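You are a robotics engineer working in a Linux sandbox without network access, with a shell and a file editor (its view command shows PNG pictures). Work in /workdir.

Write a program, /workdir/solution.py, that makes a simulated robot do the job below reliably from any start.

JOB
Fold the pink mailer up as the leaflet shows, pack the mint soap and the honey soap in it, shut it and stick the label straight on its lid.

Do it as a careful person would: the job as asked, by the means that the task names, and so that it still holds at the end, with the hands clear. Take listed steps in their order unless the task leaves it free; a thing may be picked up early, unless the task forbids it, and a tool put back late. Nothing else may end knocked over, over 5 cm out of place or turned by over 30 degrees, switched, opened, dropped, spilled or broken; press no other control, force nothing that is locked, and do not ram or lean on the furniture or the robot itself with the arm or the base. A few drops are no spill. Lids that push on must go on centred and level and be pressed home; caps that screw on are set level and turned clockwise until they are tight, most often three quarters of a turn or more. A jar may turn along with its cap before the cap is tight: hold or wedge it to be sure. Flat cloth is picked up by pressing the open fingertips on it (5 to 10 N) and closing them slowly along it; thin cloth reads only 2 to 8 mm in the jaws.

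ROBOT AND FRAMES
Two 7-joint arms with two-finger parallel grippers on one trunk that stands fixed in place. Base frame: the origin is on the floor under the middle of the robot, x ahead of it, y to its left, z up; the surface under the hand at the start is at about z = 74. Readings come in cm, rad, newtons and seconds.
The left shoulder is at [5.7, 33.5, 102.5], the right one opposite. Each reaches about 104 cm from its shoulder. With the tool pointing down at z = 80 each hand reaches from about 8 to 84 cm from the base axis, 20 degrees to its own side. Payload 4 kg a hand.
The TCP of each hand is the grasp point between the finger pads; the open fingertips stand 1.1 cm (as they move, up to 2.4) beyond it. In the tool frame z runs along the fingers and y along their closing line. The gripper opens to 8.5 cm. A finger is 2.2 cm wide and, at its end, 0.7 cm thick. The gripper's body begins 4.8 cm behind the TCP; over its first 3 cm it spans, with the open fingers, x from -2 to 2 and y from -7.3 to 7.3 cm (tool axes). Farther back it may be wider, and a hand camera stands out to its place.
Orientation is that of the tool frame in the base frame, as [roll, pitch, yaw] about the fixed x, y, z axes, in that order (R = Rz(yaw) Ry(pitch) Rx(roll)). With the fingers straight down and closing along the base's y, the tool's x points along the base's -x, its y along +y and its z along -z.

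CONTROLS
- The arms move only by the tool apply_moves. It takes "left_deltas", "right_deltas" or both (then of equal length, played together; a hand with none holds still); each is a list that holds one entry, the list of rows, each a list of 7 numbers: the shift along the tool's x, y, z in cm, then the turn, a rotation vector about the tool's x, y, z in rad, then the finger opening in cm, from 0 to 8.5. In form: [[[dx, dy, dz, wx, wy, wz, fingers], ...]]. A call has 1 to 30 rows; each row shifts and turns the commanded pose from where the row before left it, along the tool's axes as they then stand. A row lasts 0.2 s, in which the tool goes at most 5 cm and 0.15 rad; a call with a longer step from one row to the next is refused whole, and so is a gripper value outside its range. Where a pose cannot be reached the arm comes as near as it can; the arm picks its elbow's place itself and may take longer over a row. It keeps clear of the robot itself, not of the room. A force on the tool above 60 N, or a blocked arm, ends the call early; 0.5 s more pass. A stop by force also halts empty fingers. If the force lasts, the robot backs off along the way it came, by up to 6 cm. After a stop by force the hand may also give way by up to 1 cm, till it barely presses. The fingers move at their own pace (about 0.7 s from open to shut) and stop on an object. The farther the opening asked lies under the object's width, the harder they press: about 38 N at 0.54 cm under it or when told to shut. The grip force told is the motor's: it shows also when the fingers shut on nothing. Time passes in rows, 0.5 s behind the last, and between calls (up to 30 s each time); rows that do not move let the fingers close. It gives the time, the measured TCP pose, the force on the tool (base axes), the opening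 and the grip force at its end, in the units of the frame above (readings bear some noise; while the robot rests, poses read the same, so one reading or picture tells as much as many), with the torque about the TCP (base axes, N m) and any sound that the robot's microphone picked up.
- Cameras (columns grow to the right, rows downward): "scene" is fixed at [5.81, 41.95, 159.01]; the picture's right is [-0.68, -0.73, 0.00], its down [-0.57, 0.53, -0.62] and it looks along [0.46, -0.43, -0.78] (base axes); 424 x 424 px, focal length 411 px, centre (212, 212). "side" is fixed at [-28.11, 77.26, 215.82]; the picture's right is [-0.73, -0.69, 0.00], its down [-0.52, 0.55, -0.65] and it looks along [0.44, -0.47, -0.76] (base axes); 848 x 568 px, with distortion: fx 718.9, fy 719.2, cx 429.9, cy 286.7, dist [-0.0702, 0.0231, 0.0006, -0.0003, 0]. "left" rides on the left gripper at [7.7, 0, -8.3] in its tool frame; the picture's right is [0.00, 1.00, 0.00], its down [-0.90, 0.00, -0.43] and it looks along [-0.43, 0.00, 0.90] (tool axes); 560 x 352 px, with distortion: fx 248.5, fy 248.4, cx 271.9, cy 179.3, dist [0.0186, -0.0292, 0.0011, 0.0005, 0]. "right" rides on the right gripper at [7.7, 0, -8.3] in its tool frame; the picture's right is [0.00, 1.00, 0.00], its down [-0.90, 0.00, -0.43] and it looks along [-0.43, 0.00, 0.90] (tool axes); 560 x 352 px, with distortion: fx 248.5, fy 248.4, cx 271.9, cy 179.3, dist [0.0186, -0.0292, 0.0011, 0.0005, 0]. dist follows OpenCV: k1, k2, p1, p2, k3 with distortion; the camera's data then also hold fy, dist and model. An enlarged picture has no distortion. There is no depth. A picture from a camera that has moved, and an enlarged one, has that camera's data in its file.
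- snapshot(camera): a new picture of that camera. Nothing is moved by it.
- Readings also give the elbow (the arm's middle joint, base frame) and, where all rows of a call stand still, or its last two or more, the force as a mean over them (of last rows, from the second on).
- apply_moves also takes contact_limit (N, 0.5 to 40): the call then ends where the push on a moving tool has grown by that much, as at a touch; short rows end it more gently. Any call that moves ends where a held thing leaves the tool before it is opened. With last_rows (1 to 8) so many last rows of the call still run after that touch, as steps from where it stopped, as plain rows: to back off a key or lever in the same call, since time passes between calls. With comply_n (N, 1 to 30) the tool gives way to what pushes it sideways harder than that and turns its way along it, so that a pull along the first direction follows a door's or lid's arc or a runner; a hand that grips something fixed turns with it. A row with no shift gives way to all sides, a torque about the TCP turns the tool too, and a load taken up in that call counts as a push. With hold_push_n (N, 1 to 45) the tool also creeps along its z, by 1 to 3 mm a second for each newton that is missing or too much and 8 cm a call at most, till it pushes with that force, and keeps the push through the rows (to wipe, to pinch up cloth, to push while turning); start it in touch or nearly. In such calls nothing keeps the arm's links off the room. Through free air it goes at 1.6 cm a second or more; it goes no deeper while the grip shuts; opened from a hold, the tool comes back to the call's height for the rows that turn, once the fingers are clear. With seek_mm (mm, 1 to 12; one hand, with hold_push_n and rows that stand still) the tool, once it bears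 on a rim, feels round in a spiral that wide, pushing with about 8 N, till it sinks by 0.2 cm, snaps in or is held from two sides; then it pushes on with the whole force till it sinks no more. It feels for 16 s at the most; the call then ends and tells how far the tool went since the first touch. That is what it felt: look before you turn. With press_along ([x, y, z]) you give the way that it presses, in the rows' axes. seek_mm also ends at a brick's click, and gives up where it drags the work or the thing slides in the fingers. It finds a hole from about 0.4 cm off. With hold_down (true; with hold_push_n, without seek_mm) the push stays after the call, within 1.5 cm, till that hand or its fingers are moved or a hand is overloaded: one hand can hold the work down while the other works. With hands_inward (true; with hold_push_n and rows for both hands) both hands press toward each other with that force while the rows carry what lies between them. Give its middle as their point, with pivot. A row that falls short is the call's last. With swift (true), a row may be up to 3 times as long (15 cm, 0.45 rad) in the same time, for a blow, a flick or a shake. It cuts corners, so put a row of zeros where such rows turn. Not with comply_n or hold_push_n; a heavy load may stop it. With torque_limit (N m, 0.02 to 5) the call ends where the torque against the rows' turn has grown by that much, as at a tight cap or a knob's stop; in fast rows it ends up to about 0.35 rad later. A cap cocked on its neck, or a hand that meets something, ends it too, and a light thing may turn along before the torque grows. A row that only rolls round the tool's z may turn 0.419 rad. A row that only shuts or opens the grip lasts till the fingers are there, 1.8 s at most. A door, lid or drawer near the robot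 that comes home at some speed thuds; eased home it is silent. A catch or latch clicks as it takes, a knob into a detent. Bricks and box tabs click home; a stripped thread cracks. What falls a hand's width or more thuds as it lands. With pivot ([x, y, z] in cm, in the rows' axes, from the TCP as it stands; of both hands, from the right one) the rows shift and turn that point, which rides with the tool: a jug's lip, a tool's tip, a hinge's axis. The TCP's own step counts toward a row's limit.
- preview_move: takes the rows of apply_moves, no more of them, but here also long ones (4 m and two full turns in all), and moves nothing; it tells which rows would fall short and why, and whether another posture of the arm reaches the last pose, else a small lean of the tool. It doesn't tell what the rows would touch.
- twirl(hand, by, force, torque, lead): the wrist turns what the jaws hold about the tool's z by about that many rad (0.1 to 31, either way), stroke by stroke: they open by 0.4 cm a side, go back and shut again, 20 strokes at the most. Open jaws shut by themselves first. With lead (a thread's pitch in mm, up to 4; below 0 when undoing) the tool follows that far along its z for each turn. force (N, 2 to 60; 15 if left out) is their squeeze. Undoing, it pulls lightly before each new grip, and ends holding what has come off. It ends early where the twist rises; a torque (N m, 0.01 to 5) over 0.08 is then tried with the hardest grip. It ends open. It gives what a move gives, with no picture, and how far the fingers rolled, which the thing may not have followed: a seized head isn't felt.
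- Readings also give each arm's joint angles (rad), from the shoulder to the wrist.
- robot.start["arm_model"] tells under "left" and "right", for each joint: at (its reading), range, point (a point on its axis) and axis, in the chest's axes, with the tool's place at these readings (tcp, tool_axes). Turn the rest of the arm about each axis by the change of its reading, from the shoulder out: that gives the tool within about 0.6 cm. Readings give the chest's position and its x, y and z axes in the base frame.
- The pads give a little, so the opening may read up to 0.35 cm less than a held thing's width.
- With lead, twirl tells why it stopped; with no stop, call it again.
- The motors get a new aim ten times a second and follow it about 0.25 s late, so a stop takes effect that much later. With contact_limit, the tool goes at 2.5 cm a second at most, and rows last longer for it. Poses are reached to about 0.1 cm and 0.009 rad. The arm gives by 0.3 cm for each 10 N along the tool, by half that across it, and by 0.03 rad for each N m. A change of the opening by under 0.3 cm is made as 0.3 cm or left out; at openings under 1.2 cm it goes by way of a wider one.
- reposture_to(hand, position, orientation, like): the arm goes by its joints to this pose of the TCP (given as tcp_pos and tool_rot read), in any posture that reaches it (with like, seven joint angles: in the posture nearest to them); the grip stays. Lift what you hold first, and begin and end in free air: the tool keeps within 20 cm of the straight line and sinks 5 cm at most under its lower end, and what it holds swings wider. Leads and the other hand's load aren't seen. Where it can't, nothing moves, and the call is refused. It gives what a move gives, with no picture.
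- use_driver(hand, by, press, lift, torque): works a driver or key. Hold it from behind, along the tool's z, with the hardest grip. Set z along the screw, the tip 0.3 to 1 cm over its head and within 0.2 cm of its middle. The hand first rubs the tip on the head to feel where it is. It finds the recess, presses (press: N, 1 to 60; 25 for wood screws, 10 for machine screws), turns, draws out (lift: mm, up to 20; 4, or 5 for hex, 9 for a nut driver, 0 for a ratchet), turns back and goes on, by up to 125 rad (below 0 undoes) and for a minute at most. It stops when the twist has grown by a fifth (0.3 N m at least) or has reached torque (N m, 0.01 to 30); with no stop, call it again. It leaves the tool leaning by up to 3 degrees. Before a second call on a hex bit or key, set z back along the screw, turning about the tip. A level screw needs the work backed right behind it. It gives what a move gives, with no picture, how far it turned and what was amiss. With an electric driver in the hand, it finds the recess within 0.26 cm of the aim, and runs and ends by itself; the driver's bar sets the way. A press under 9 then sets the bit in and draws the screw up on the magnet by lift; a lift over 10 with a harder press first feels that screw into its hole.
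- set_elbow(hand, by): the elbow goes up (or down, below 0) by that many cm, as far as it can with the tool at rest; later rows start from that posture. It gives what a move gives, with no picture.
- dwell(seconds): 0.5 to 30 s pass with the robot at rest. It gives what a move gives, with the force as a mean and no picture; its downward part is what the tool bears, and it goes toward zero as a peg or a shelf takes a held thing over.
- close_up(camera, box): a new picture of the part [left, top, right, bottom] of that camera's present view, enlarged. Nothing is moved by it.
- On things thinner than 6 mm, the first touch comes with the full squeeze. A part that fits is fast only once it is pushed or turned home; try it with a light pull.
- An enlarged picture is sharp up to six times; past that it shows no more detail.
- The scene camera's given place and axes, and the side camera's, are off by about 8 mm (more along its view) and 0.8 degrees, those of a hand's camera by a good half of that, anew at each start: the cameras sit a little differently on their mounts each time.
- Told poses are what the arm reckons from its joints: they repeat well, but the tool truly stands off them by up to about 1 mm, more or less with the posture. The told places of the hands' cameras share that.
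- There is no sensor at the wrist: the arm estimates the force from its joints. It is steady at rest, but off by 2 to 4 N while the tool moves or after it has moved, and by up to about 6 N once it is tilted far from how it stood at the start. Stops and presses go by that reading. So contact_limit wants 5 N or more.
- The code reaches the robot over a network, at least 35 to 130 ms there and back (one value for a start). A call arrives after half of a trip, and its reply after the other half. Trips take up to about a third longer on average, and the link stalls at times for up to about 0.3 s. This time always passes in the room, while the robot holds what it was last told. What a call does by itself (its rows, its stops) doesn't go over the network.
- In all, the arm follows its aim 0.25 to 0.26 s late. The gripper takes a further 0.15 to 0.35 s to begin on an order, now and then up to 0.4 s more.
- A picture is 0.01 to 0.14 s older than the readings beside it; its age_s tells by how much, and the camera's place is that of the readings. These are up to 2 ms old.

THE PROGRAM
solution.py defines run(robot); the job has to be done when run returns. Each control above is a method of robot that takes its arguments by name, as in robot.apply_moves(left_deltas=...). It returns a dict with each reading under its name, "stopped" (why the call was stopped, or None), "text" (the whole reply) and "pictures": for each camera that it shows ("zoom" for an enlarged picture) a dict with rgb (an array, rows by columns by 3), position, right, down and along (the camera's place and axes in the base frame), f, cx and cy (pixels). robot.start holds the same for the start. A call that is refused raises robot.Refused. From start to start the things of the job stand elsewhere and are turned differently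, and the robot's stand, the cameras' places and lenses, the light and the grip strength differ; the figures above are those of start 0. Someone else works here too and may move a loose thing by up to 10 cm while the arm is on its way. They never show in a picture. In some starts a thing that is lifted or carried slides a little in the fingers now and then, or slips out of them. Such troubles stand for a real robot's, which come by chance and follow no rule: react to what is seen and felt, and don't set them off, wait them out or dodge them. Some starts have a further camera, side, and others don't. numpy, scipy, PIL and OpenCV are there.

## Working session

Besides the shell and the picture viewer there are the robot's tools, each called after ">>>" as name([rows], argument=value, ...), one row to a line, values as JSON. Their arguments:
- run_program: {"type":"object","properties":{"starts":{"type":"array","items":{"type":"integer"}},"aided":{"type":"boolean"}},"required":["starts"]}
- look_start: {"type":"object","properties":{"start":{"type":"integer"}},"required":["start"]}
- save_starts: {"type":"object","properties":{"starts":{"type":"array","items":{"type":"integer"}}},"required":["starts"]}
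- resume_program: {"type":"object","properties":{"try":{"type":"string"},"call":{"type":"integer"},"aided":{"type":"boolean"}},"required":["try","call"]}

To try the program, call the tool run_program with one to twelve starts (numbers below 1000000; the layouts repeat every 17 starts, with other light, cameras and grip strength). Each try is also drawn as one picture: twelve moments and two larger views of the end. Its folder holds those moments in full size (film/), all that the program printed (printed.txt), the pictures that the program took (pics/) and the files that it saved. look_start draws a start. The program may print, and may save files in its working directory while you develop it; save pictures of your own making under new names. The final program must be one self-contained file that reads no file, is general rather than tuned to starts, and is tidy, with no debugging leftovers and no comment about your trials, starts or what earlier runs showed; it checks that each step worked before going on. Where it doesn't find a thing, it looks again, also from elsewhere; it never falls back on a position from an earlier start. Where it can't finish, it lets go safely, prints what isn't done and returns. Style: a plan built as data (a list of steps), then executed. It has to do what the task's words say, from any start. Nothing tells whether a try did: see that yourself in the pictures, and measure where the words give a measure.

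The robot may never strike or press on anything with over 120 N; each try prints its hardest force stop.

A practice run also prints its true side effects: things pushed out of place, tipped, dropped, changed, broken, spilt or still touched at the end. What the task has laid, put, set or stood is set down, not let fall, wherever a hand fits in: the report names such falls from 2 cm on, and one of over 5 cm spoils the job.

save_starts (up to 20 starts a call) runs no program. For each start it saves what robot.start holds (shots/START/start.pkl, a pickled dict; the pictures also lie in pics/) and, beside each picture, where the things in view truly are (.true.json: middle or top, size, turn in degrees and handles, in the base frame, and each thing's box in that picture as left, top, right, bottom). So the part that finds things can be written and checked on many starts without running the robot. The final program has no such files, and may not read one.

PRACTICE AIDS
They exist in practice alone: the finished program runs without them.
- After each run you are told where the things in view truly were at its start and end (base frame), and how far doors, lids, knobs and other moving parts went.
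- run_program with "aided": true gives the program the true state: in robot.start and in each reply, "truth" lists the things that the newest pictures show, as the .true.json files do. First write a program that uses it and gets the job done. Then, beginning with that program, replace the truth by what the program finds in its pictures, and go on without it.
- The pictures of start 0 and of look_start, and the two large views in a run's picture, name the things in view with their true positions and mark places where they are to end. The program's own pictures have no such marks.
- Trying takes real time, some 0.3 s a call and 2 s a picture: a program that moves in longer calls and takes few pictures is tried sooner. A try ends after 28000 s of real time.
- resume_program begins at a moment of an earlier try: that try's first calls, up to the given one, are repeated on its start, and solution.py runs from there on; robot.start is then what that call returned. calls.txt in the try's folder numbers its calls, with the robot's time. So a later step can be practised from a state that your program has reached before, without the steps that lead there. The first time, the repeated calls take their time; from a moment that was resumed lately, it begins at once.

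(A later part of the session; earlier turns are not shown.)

>>> resume_program(try="049_start2", call=373, aided=true)

```text
start 2: the program ran to its end; ended at 836 s after 53 calls; force stops 0; side effects: none; picture: runs/050_start2/film.png
truly, at the start (base frame, cm): pink mailer middle [32.6, 4.7, 74.1], turned -57.0 degrees; mint soap middle [35.2, 35.6, 75.0], turned -26.0 degrees; pink mailer inside top [32.9, 4.9, 74.2], turned -57.0 degrees; honey soap middle [50.1, 22.9, 75.2], turned 15.0 degrees; label middle [40.1, -30.9, 81.5], turned -98.0 degrees; pink mailer right wall top middle [40.8, -7.8, 74.1], turned to -0.0 degrees (shut 90.0, open 0.0); pink mailer right inner wall middle [42.4, -10.3, 74.1], turned to -0.0 degrees (shut 90.0, open 0.0); pink mailer right back ear middle [44.9, -0.4, 74.1], turned to -0.0 degrees (shut 90.0, open 0.0); pink mailer right outer wall middle [39.1, -5.3, 74.1], turned to -0.0 degrees (shut 90.0, open 0.0); pink mailer right lid wing middle [51.1, 4.5, 74.1], turned to -0.0 degrees (shut 90.0, open 0.0); pink mailer right front ear middle [32.3, -8.6, 74.1], turned to -0.0 degrees (shut 90.0, open 0.0); pink mailer back wall middle [39.1, 8.9, 74.1], turned to 0.0 degrees (shut 90.0, open 0.0); pink mailer lid middle [45.4, 13.1, 74.1], turned to 0.0 degrees (shut 90.0, open 0.0); mailer leaflet middle [72.1, 5.0, 87.3], turned -87.0 degrees; pink mailer front wall middle [26.2, 0.5, 74.1], turned to -0.0 degrees (shut 90.0, open 0.0); label stand middle [43.6, -31.3, 77.7], turned -98.0 degrees
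truly, at the end (base frame, cm): pink mailer middle [47.8, 4.6, 74.1], turned -88.0 degrees; mint soap middle [48.2, 9.0, 75.2], turned 179.0 degrees; pink mailer inside top [48.2, 4.6, 74.2], turned -88.0 degrees; honey soap middle [48.2, 2.4, 75.2], turned 2.0 degrees; label middle [47.8, 2.5, 79.6], turned -90.0 degrees; pink mailer left wall top middle [47.5, 13.5, 79.7], turned to 89.3 degrees (shut 90.0, open 0.0); pink mailer right wall top middle [48.1, -4.3, 79.7], turned to 87.7 degrees (shut 90.0, open 0.0); label stand middle [43.6, -31.3, 77.7], turned -98.0 degrees; pink mailer left outer wall middle [47.5, 13.7, 76.9], turned to 89.5 degrees (shut 90.0, open 0.0); pink mailer left lid wing middle [47.6, 12.9, 77.4], turned to 88.9 degrees (shut 90.0, open 0.0); pink mailer left back ear middle [50.3, 13.5, 76.7], turned to 89.4 degrees (shut 90.0, open 0.0); pink mailer right outer wall middle [48.1, -4.5, 76.9], turned to 89.5 degrees (shut 90.0, open 0.0); pink mailer right lid wing middle [48.1, -3.7, 77.4], turned to 89.0 degrees (shut 90.0, open 0.0); pink mailer left inner wall middle [47.6, 13.2, 77.0], turned to 90.0 degrees (shut 90.0, open 0.0); pink mailer right inner wall middle [48.1, -4.0, 77.0], turned to 91.6 degrees (shut 90.0, open 0.0); pink mailer right back ear middle [50.8, -4.2, 76.7], turned to 89.4 degrees (shut 90.0, open 0.0)
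truly, parts that move: pink mailer right wall top turns from 90 (shut) to 0 (open) degrees: -0 at the start, -0 to 101.7 on the way, 87.7 at the end; pink mailer right inner wall turns from 90 (shut) to 0 (open) degrees: -0 at the start, -0 to 107.7 on the way, 91.6 at the end; pink mailer right back ear turns from 90 (shut) to 0 (open) degrees: -0 at the start, -24.1 to 156.9 on the way, 89.4 at the end; pink mailer right outer wall turns from 90 (shut) to 0 (open) degrees: -0 at the start, -0 to 90.5 on the way, 89.5 at the end; pink mailer right lid wing turns from 90 (shut) to 0 (open) degrees: -0 at the start, -0 to 165.4 on the way, 89 at the end; pink mailer right front ear turns from 90 (shut) to 0 (open) degrees: -0 at the start, -6.1 to 160.7 on the way, 89.4 at the end; pink mailer back wall turns from 90 (shut) to 0 (open) degrees: 0 at the start, 0 to 150.6 on the way, 91 at the end; pink mailer lid turns from 90 (shut) to 0 (open) degrees: 0 at the start, -2.5 to 91.5 on the way, 91.5 at the end
STEP 17 call 373 t0 take the label
  hand (1, 68)
STEP 18 call 385 t765 lay the label straight on the lid
  look@387 (47.8 4.6 1.6) ag 0.98 err 0.02 0.03 -0.4 F89/89 B91/91 L84/91 T89/88 lfe79/89 lbe92/? lo87/90 lt90/89 li90/90 lw81/89 rfe80/? rbe92/? ro90/? rt90/88 ri90/? rw90/89
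  edge@391 0.06 0.16 -0.3 ag 0.60 end 16 true label [ 0.3 -2.2  7.2] yaw -1.0 tilt 19
  look@403 (47.8 4.4 1.8) ag 0.97 err 0.04 -0.24 -0.2 F90/? B91/? L84/? T90/? lfe79/? lbe92/89 lo87/90 lt90/89 li90/90 lw81/89 rfe80/? rbe92/89 ro90/90 rt90/88 ri90/92 rw90/89
  label [-0.1 -2.   5.7] yaw -1.3 ag 1.00 true label [-0.1 -2.1  5.7] yaw -2.0 tilt 2
STEP 19 call 405 t795 press the label on
  look@424 (47.9 4.4 1.8) ag 0.97 err 0.06 -0.23 -0.2 F90/? B91/? L84/? T90/? lfe79/? lbe92/89 lo87/90 lt90/89 li90/90 lw80/89 rfe80/? rbe92/89 ro90/90 rt90/88 ri90/92 rw90/89
  label [-0.1 -2.   5.7] yaw -1.7 ag 1.00 true label [-0.1 -2.1  5.6] yaw -2.0 tilt 3
DONE call 426 t836
```

```bash
cd /workdir; wc -l src/*; cat dev/build.sh
```

```text
  193 src/1_geometry.py
  242 src/2_sight.py
  155 src/3_hands.py
  609 src/4_job.py
  133 src/5_label.py
   71 src/6_plan.py
 1403 total
#!/bin/bash
# build.sh            -> final program;   build.sh '{json cfg}' -> with development hooks
cd /workdir
cat src/[1-9]*.py > solution.py
if [ -n "$1" ]; then echo "$1" > dev/cfg.json; cat dev/hooks.py >> solution.py; fi
python3 -m py_compile solution.py && wc -l solution.py
```

```bash
cd /workdir; cat src/1_*.py src/2_*.py
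```

```text
"""Fold the pink mailer, pack both soaps, shut the lid and stick the label on it.

Lengths are in cm and angles in degrees. A side is +1 (left) or -1 (right).

A hand pose is the array [x, y, z, heading, lean x, lean y, opening]: the place of the fingertips,
the direction of the hand's camera side, and the way the wrist leans off the vertical.
The mailer's own frame sits under the middle of its floor, with X toward the lid and Y to the left.
"""
import math
from collections import namedtuple
from contextlib import suppress
from functools import partial

import cv2
import numpy as np
from scipy.spatial.transform import Rotation

LEFT, RIGHT = 1, -1
BOTH = (LEFT, RIGHT)
NAME = {LEFT: 'left', RIGHT: 'right'}
UP = np.array([0.0, 0.0, 1.0])


class Trouble(Exception):
    """A step cannot go on as it was planned."""


# ---------------------------------------------------------------- poses and frames

def sin(angle):
    return math.sin(math.radians(angle))


def cos(angle):
    return math.cos(math.radians(angle))


def wrap(angle, middle=0.0):
    return middle + (angle - middle + 180) % 360 - 180


def turn(vector):
    return Rotation.from_rotvec(vector, degrees=True).as_matrix()


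def pose(x, y, z, heading, lean_x=0.0, lean_y=0.0, opening=0.0):
    return np.array([x, y, z, heading, lean_x, lean_y, opening], float)


def shifted(q, shift):
    return np.r_[q[:3] + shift, q[3:]]


def opened(q, opening):
    return np.r_[q[:6], opening]


def tool_axes(q):
    return turn([-q[5], q[4], 0]) @ turn(UP * q[3]) @ np.diag([1.0, -1.0, -1.0])


def offset(q, x=0.0, y=0.0, z=0.0):
    """The pose that has the point (x, y, z) of its tool axes where q has the middle of its fingertips."""
    return shifted(q, -tool_axes(q) @ [x, y, z])


def finger_length(opening):
    """How far the fingertips, which swing on their links, stand beyond the TCP."""
    return math.sqrt(5.75 ** 2 - (opening / 2 - 0.55) ** 2) - 3.32


def to_tcp(q):
    axes = tool_axes(q)
    return q[:3] - axes[:, 2] * finger_length(q[6]), axes


def from_tcp(point, axes, opening, heading_near):
    up = -axes[:, 2]
    flat = max(math.hypot(up[0], up[1]), 1e-9)
    lean = math.degrees(math.atan2(flat, up[2])) * up[:2] / flat
    ahead = turn([-lean[1], lean[0], 0]).T @ axes[:, 0]
    heading = wrap(math.degrees(math.atan2(ahead[1], ahead[0])), heading_near)
    return np.r_[point - up * finger_length(opening), heading, lean, opening]


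def swung(q, centre, vector):
    """The pose q turned about a point by a rotation vector."""
    point, axes = to_tcp(q)
    return from_tcp(centre + turn(vector) @ (point - centre), turn(vector) @ axes, q[6], q[3])


class Frame:
    """A level frame."""

    def __init__(self, x, y, z, yaw):
        self.origin = np.array([x, y, z], float)
        self.yaw = wrap(yaw)
        self.axes = turn(UP * yaw)

    def points(self, local):
        return self.origin + np.asarray(local, float) @ self.axes.T

    def local(self, points):
        return (points - self.origin) @ self.axes

    def pose(self, side, x, y, z, heading, lean_x=0.0, lean_y=0.0, opening=0.0):
        """A pose given in this frame as for the left hand, and mirrored for the right one."""
        lean = self.axes[:2, :2] @ [lean_x, side * lean_y]
        return pose(*self.points([x, side * y, z]), side * heading + self.yaw, *lean, opening)

    def state(self):
        return dict(zip('xyz', self.origin), yaw=self.yaw)

    @staticmethod
    def of(state):
        return Frame(state['x'], state['y'], state['z'], state['yaw'])


# ---------------------------------------------------------------- the shapes of the things

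TABLE = 74.0
CARD = 0.16
FRONT, BACK, LID, TUCK = -4.91, 4.9, 10.52, 20.06
EAR, OUTER, TOP, INNER, WING = 8.86, 9.09, 14.68, 15.16, 8.26
FRONT_EDGE, TUCK_EDGE, SIDE_EDGE = -10.46, 25.25, 20.7
BOX_HEIGHT = 5.72
SOAP_LENGTH, SOAP_WIDTH, SOAP_HEIGHT = 7.0, 4.8, 2.0
LABEL_LENGTH, LABEL_WIDTH, LABEL_HEIGHT = 7.0, 5.8, 7.5

Part = namedtuple('Part', 'colour corners parent hinge axis', defaults=(None, None, None))


def prism(outline, low, high):
    return np.array([(x, y, z) for z in (low, high) for x, y in outline], float)


def both_sides(half):
    return half + [(x, -y) for x, y in half[::-1]]


def oblong(x0, x1, width):
    return both_sides([(x0, width / 2), (x1, width / 2)])


def mailer_parts():
    """The panels as they lie in the flat blank, each after the one that it is hinged to; the floor can tip off the table."""
    def panel(outline, parent, hinge, axis):
        return Part('pink', prism(outline, 0, CARD), parent, np.r_[hinge, CARD / 2], np.r_[axis, 0.0])

    parts = {
        'floor': panel(oblong(FRONT, BACK, 2 * OUTER), None, (BACK, 0), (0, 1)),
        'front': panel(oblong(FRONT_EDGE, FRONT, 2 * EAR), 'floor', (FRONT, 0), (0, 1)),
        'back': panel(oblong(BACK, LID, 2 * EAR), 'floor', (BACK, 0), (0, -1)),
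        'lid': panel(oblong(LID, TUCK, 2 * WING), 'back', (LID, 0), (0, -1)),
        'tuck': panel(both_sides([(TUCK, 7.9), (23.1, 7.9), (24.6, 7.25), (TUCK_EDGE, 5.7)]), 'lid', (TUCK, 0), (0, -1)),
    }
    ear = [(10.46, EAR), (10.2, 11.0), (8.85, 13.4), (5.15, 13.4), (5.15, EAR)]
    wing = [(10.7, WING), (10.8, 9.2), (11.15, 10.0), (11.72, 10.8), (12.48, 11.5), (13.5, 12.3),
            (14.7, 13.03), (17.9, 13.03), (19.7, WING)]
    for side, name in NAME.items():
        for flap, parent, crease, outline in (
                ('front ear', 'front', EAR, [(-x, y) for x, y in ear]),
                ('back ear', 'back', EAR, ear),
                ('outer', 'floor', OUTER, [(-5, OUTER), (-5, TOP), (5, TOP), (5, OUTER)]),
                ('top', name + ' outer', TOP, [(-4.85, TOP), (-4.85, INNER), (4.85, INNER), (4.85, TOP)]),
                ('inner', name + ' top', INNER, [(-4.7, INNER), (-4.4, SIDE_EDGE), (4.4, SIDE_EDGE), (4.7, INNER)]),
                ('wing', 'lid', WING, wing)):
            parts[f'{name} {flap}'] = panel([(x, side * y) for x, y in outline], parent, (0, side * crease), (side, 0))
    return parts


def soap_parts(colour):
    return {'soap': Part(colour, prism(oblong(-SOAP_LENGTH / 2, SOAP_LENGTH / 2, SOAP_WIDTH), 0, SOAP_HEIGHT))}


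MAILER = mailer_parts()
LABEL = {'label': Part('white', prism(oblong(-LABEL_LENGTH / 2, LABEL_LENGTH / 2, LABEL_WIDTH), -0.01, 0.01))}
LABEL_END = {'end': Part('white', prism(oblong(-2, 0, LABEL_WIDTH), -0.01, 0.01), None, np.zeros(3), np.array([0, 1.0, 0]))}
STAND = {'foot': Part('dark', prism(oblong(-1.55, 8.45, 10), -LABEL_HEIGHT, 1.5 - LABEL_HEIGHT)),
         **{x: Part('wood', prism(oblong(x - 1, x + 1, 14), -LABEL_HEIGHT, 0.1 - LABEL_HEIGHT)) for x in (-4.5, 11.5)}}


def corners(parts, state):
    """Every part's corners in the base frame; the state holds x, y, z, yaw and the angles of folded hinges."""
    frame = Frame.of(state)
    placed = {None: (frame.axes, frame.origin)}
    for name, part in parts.items():
        axes, origin = placed[part.parent]
        if state.get(name):
            fold = turn(part.axis * state[name])
            axes, origin = axes @ fold, origin + axes @ (part.hinge - fold @ part.hinge)
        placed[name] = axes, origin
    return [part.corners @ placed[name][0].T + placed[name][1] for name, part in parts.items()]


# ---------------------------------------------------------------- pictures

def ramp(value, low, high):
    return np.clip((value - low) / (high - low), 0, 1)


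def colour_maps(rgb):
    """For each colour, how surely a pixel shows a thing of that colour and how surely it shows what lies round it.

    Colours are told by their hue, after the wooden table has set the white balance.
    """
    smooth = cv2.GaussianBlur(rgb.astype(np.float32), (0, 0), 0.7)
    log = np.log(smooth + 1)
    red, blue, light = log[..., 0] - log[..., 1], log[..., 2] - log[..., 1], log[..., 1]
    clipped = ramp(smooth[..., 0], 246, 252)
    washed_out = clipped.mean() > 0.25
    table = (red - blue > 0.45) & (light > 3.9)
    light = light - (np.median(light[table]) if table.mean() > 0.02 else 4.8)
    if table.mean() > 0.02 and not washed_out:
        red, blue = red - np.median(red[table]) + 0.29, blue - np.median(blue[table]) - 0.38
    hue, strength = np.degrees(np.arctan2(blue, red)), np.hypot(red, blue)
    lit = ramp(light, -1.3, -0.9)
    reddish = lit * np.maximum(ramp(red, 0.08, 0.16), clipped * washed_out)
    pink = reddish * ramp(blue, -0.28, -0.04)
    honey = lit * ramp(hue, -62, -68) * ramp(hue, -104, -96) * ramp(strength, 0.2, 0.35) * (not washed_out)
    mint = lit * ramp(hue, -100, -108) * ramp(hue, -165, -150) * ramp(strength, 0.1, 0.2)
    wood = (reddish - pink) * (1 - honey)
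    pale = (1 - wood - pink) * ramp(light, -0.4, -0.1)
    white = ramp(strength, 0.22, 0.1) * (ramp(light, 0.0, 0.1) if washed_out else ramp(light, 0.0, 0.25))
    white = cv2.morphologyEx(white, cv2.MORPH_CLOSE, np.ones((5, 5)))
    dark = ramp(light, -0.3, -0.6) * (1 - reddish)
    ground = wood + pink
    plain = ground * (not washed_out)
    return {'pink': (pink, wood), 'wood': (wood, 1 - wood), 'mint': (mint, plain / 5), 'honey': (honey, plain / 5),
            'pale': (pale, plain), 'white': (white, 1 - white), 'dark': (dark, ground)}


def sample(image, pixels, blend=cv2.INTER_LINEAR):
    """The image's values at a two-dimensional array of pixel positions; zero outside."""
    return cv2.remap(image.astype(np.float32), pixels.astype(np.float32), None, blend)


class View:
    """One picture with its camera."""

    def __init__(self, camera, picture):
        self.camera = camera
        self.origin = np.array(picture['position'], float)
        self.axes = np.array([picture[axis] for axis in ('right', 'down', 'along')], float).T
        self.focal = np.array([picture['f'], picture.get('fy', picture['f'])])
        self.centre = np.array([picture['cx'], picture['cy']])
        self.lens = picture.get('dist')
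        self.size = picture['rgb'].shape[:2]
        self.maps = colour_maps(picture['rgb'])

    def project(self, points, mounts):
        """Pixel positions of points; mounts holds how far each camera sits off its told place and axes."""
        error = [mounts.get((self.camera, index), 0.0) for index in range(6)]
        local = ((points - self.origin) @ self.axes - error[:3]) @ turn(error[3:])
        flat = local[..., :2] / np.maximum(local[..., 2:], 1.0)
        if self.lens is not None:
            k1, k2, p1, p2, k3 = self.lens
            x, y = np.clip(flat[..., 0], -1.5, 1.5), np.clip(flat[..., 1], -1.5, 1.5)
            r = np.minimum(x * x + y * y, 2.2)
            skew = np.stack([2 * p1 * x * y + p2 * (r + 2 * x * x), 2 * p2 * x * y + p1 * (r + 2 * y * y)], -1)
            flat = flat * (1 + r * (k1 + r * (k2 + r * k3)))[..., None] + skew
        return np.clip(self.centre + self.focal * flat, -3000, 3000)

    def votes(self, colour):
        own, other = self.maps[colour]
        return own - other

    def draw(self, solids, mounts, scale=1):
        """The mask that convex solids cover, and for each solid the corners on its outline."""
        mask = np.zeros((self.size[0] * scale, self.size[1] * scale), np.uint8)
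        pixels = np.split(self.project(np.vstack(solids), mounts), np.cumsum([len(solid) for solid in solids])[:-1])
        rims = [cv2.convexHull(part.astype(np.float32), returnPoints=False)[:, 0] for part in pixels]
        for part, rim in zip(pixels, rims):
            cv2.fillConvexPoly(mask, np.round(((part[rim] + 0.5) * scale - 0.5) * 16).astype(np.int32), 1, shift=4)
        return mask, rims

    def outline(self, solids, mounts):
        """Points along the solids' common outline, as weights on their corners, and the outward direction at each."""
        mask, rims = self.draw(solids, mounts, 2)
        points = np.vstack(solids)
        pixels = self.project(points, mounts)
        weights, normals = [np.zeros((0, len(points)))], [np.zeros((0, 2))]
        for rim, first in zip(rims, np.cumsum([0] + [len(solid) for solid in solids])):
            for a, b in zip(rim + first, np.roll(rim, -1) + first):
                along = pixels[b] - pixels[a]
                count = min(int(np.linalg.norm(along) / 4), 50)
                if count:
                    rows = np.zeros((count, len(points)))
                    rows[:, b] = (np.arange(count) + 0.5) / count
                    rows[:, a] = 1 - rows[:, b]
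                    weights.append(rows)
                    normals.append(np.tile([along[1], -along[0]] / np.linalg.norm(along), (count, 1)))
        weights, normals = np.vstack(weights), np.vstack(normals)
        if not len(weights):
            return weights, normals
        beyond = self.project(weights @ points, mounts)[:, None] + normals[:, None] * np.array([[1.2], [2.5], [4.0]])
        free = sample(1 - mask, beyond * 2 + 0.5, cv2.INTER_NEAREST).min(1) > 0
        return weights[free], normals[free]

    def edges(self, colour, pixels, normals, reach):
        """How far along each normal the colour's edge lies, how clear it is, and whether the picture tells anything there."""
        steps = np.arange(-reach - 3, reach + 3.1, 0.5)
        own, other = (sample(image, pixels[:, None] + normals[:, None] * steps[:, None]) for image in self.maps[colour])
        windows = [np.lib.stride_tricks.sliding_window_view(values, 13, 1) for values in (own, other)]
        clear = windows[0][..., :5].mean(2) * windows[1][..., -5:].mean(2)
        best = (clear * (1 - 0.3 * np.abs(steps[6:-6]) / reach)).argmax(1)
        rows = np.arange(len(pixels))
        known = (windows[0] + windows[1])[:, clear.shape[1] // 2].mean(1) > 0.7
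        share = (0.5 + (windows[0] - windows[1])[rows, best] / 2).sum(1)
        return steps[best] - 0.25 + share / 2, clear[rows, best], known


# ---------------------------------------------------------------- finding things in pictures

PLACE = {'x': 3.0, 'y': 3.0, 'yaw': 10.0}


class Sight:
    """Fits the known shapes to pictures. It first learns from the flat blank how the hands' cameras are mounted."""

    def __init__(self):
        self.mounts = {}

    def search(self, views, parts, state, places, yaws):
        """The state, over the places and turns, in which the parts lie best on their colours."""
        solids = corners(parts, dict(state, x=0, y=0, yaw=0))
        mixes = np.random.default_rng(0)
        places = np.c_[places, np.zeros(len(places))]
        scores = np.zeros((len(yaws), len(places)))
        for colour in {part.colour for part in parts.values()}:
            inside = np.vstack([mixes.dirichlet(np.full(len(solid), 0.15), max(4, 40 // len(parts))) @ solid
                                for solid, part in zip(solids, parts.values()) if part.colour == colour])
            for view in views:
                votes = view.votes(colour)
                for row, yaw in zip(scores, yaws):
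                    row += sample(votes, view.project(places[:, None] + inside @ turn(UP * yaw).T, self.mounts)).sum(1)
        guesses = [dict(state, x=x, y=y, yaw=yaw) for (x, y, _), yaw in zip(places[scores.argmax(1)], yaws)]
        return max(guesses, key=lambda guess: self.cover(views, parts, guess))

    def cover(self, views, parts, state):
        """How many pixels of their own colours the parts cover, less those of the surroundings."""
        solids, total = corners(parts, state), 0.0
        for colour in {part.colour for part in parts.values()}:
            own = [solid for solid, part in zip(solids, parts.values()) if part.colour == colour]
            total += sum(view.votes(colour)[view.draw(own, self.mounts)[0] > 0].sum() for view in views)
        return total

    def scan(self, views, parts, state, key, values):
        """The state with the one of the values that suits the pictures best; of equal ones, that nearest to the present."""
        return max(({**state, key: value} for value in values),
                   key=lambda guess: self.cover(views, parts, guess) - 0.5 * abs(guess[key] - state.get(key, 0)))

    def fit(self, views, parts, colour, state, spreads, reaches=(12, 8, 5, 3, 3)):
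        """Move the outline onto the colour's edges. Spreads names the free values and how far each may be off.

        Returns the new state and the share of the outline that lies on an edge.
        """
        state = {**self.mounts, **state}
        keys = list(spreads)
        spread = np.array([spreads[key] for key in keys], float)
        start = np.array([state.get(key, 0.0) for key in keys])
        values, agreement = start.copy(), 0.0
        for reach in reaches:
            state.update(zip(keys, values))
            nudged = [{**state, key: state[key] + 0.01} for key in keys]
            solids = corners(parts, state)
            points, moved = np.vstack(solids), [np.vstack(corners(parts, other)) for other in nudged]
            normal_matrix, pull = np.diag(spread ** -2), (start - values) * spread ** -2
            hits = told = 0
            for view in views:
                weights, normals = view.outline(solids, state)
                if not len(weights):
                    continue
                pixels = view.project(weights @ points, state)
                gaps, clear, known = view.edges(colour, pixels, normals, reach)
                halo = (view.camera, colour)
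                gaps -= state.get(halo, 0.0)
                slopes = np.array([((view.project(weights @ there, other) - pixels) * normals).sum(1) / 0.01 + (key == halo)
                                   for key, there, other in zip(keys, moved, nudged)])
                trust = ramp(clear, 0.2, 0.5) / (1 + (gaps / (0.3 * reach)) ** 2)
                normal_matrix += (slopes * trust) @ slopes.T
                pull += (slopes * trust) @ gaps
                hits += (known & (clear > 0.3) & (np.abs(gaps) < 2)).sum()
                told += known.sum()
            values = values + np.linalg.solve(normal_matrix, pull)
            agreement = hits / max(told, 20)
        state.update(zip(keys, values))
        return {key: value for key, value in state.items() if key in spreads or key not in self.mounts}, agreement

    def settle(self, views, parts, colour, state, turns=(0,)):
        """The best fit of a small thing's place, begun from each of the turns."""
        fits = [self.fit(views, parts, colour, dict(state, yaw=state['yaw'] + by), PLACE, (10, 7, 5, 3, 3)) for by in turns]
        return max(fits, key=lambda fit: fit[1])

    def calibrate(self, views, state):
        """Fit the flat blank and the cameras' mounts together."""
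        spreads = {(view.camera, index): 0.5 for view in views for index in (*range(6), 'pink')}
        spreads.update(PLACE)
        state, agreement = self.fit(views, MAILER, 'pink', state, spreads, (14, 10, 8, 5, 3, 3, 2))
        self.mounts = {key: state.pop(key) for key in list(state) if isinstance(key, tuple)}
        return state, agreement


class Table:
    """A map of the table top: where it is, and where its bare wood was seen."""

    CELL = 0.5

    def __init__(self, views, mounts):
        self.cells = np.stack(np.meshgrid(np.arange(10, 95, self.CELL), np.arange(-70, 70, self.CELL), indexing='ij'), -1)
        points = np.dstack([self.cells, np.full(self.cells.shape[:2], TABLE)])
        wood = np.max([sample(view.maps['wood'][0], view.project(points, mounts)) for view in views], 0) > 0.6
        count, patches, sizes, _ = cv2.connectedComponentsWithStats(cv2.morphologyEx(wood.astype(np.uint8), cv2.MORPH_OPEN, np.ones((3, 3))))
        if count < 2:
            raise Trouble('the table is not in view')
        self.bare = (patches == 1 + sizes[1:, cv2.CC_STAT_AREA].argmax()).astype(np.uint8)
        self.top = cv2.fillConvexPoly(np.zeros_like(self.bare), cv2.convexHull(cv2.findNonZero(self.bare)), 1)
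        self.near_edge = np.median([column[used > 0][0, 0] for column, used in zip(self.cells.swapaxes(0, 1), self.top.T) if used.any()])

    def shadow(self, solids):
        """The cells under the solids."""
        mask = np.zeros_like(self.bare)
        for solid in solids:
            cv2.fillConvexPoly(mask, cv2.convexHull(np.round((solid[:, 1::-1] - self.cells[0, 0, ::-1]) / self.CELL).astype(np.int32)), 1)
        return mask

    def distance(self, mask):
        """How far each cell lies from the mask."""
        return cv2.distanceTransform((mask == 0).astype(np.uint8), cv2.DIST_L2, 5) * self.CELL

    def places(self, spacing, near=None, within=15):
        """Places on the table, all over it or round the place of a state."""
        every = round(spacing / self.CELL)
        places = self.cells[::every, ::every][self.top[::every, ::every] > 0]
        return places if near is None else places[np.hypot(*(places - [near['x'], near['y']]).T) < within]
```

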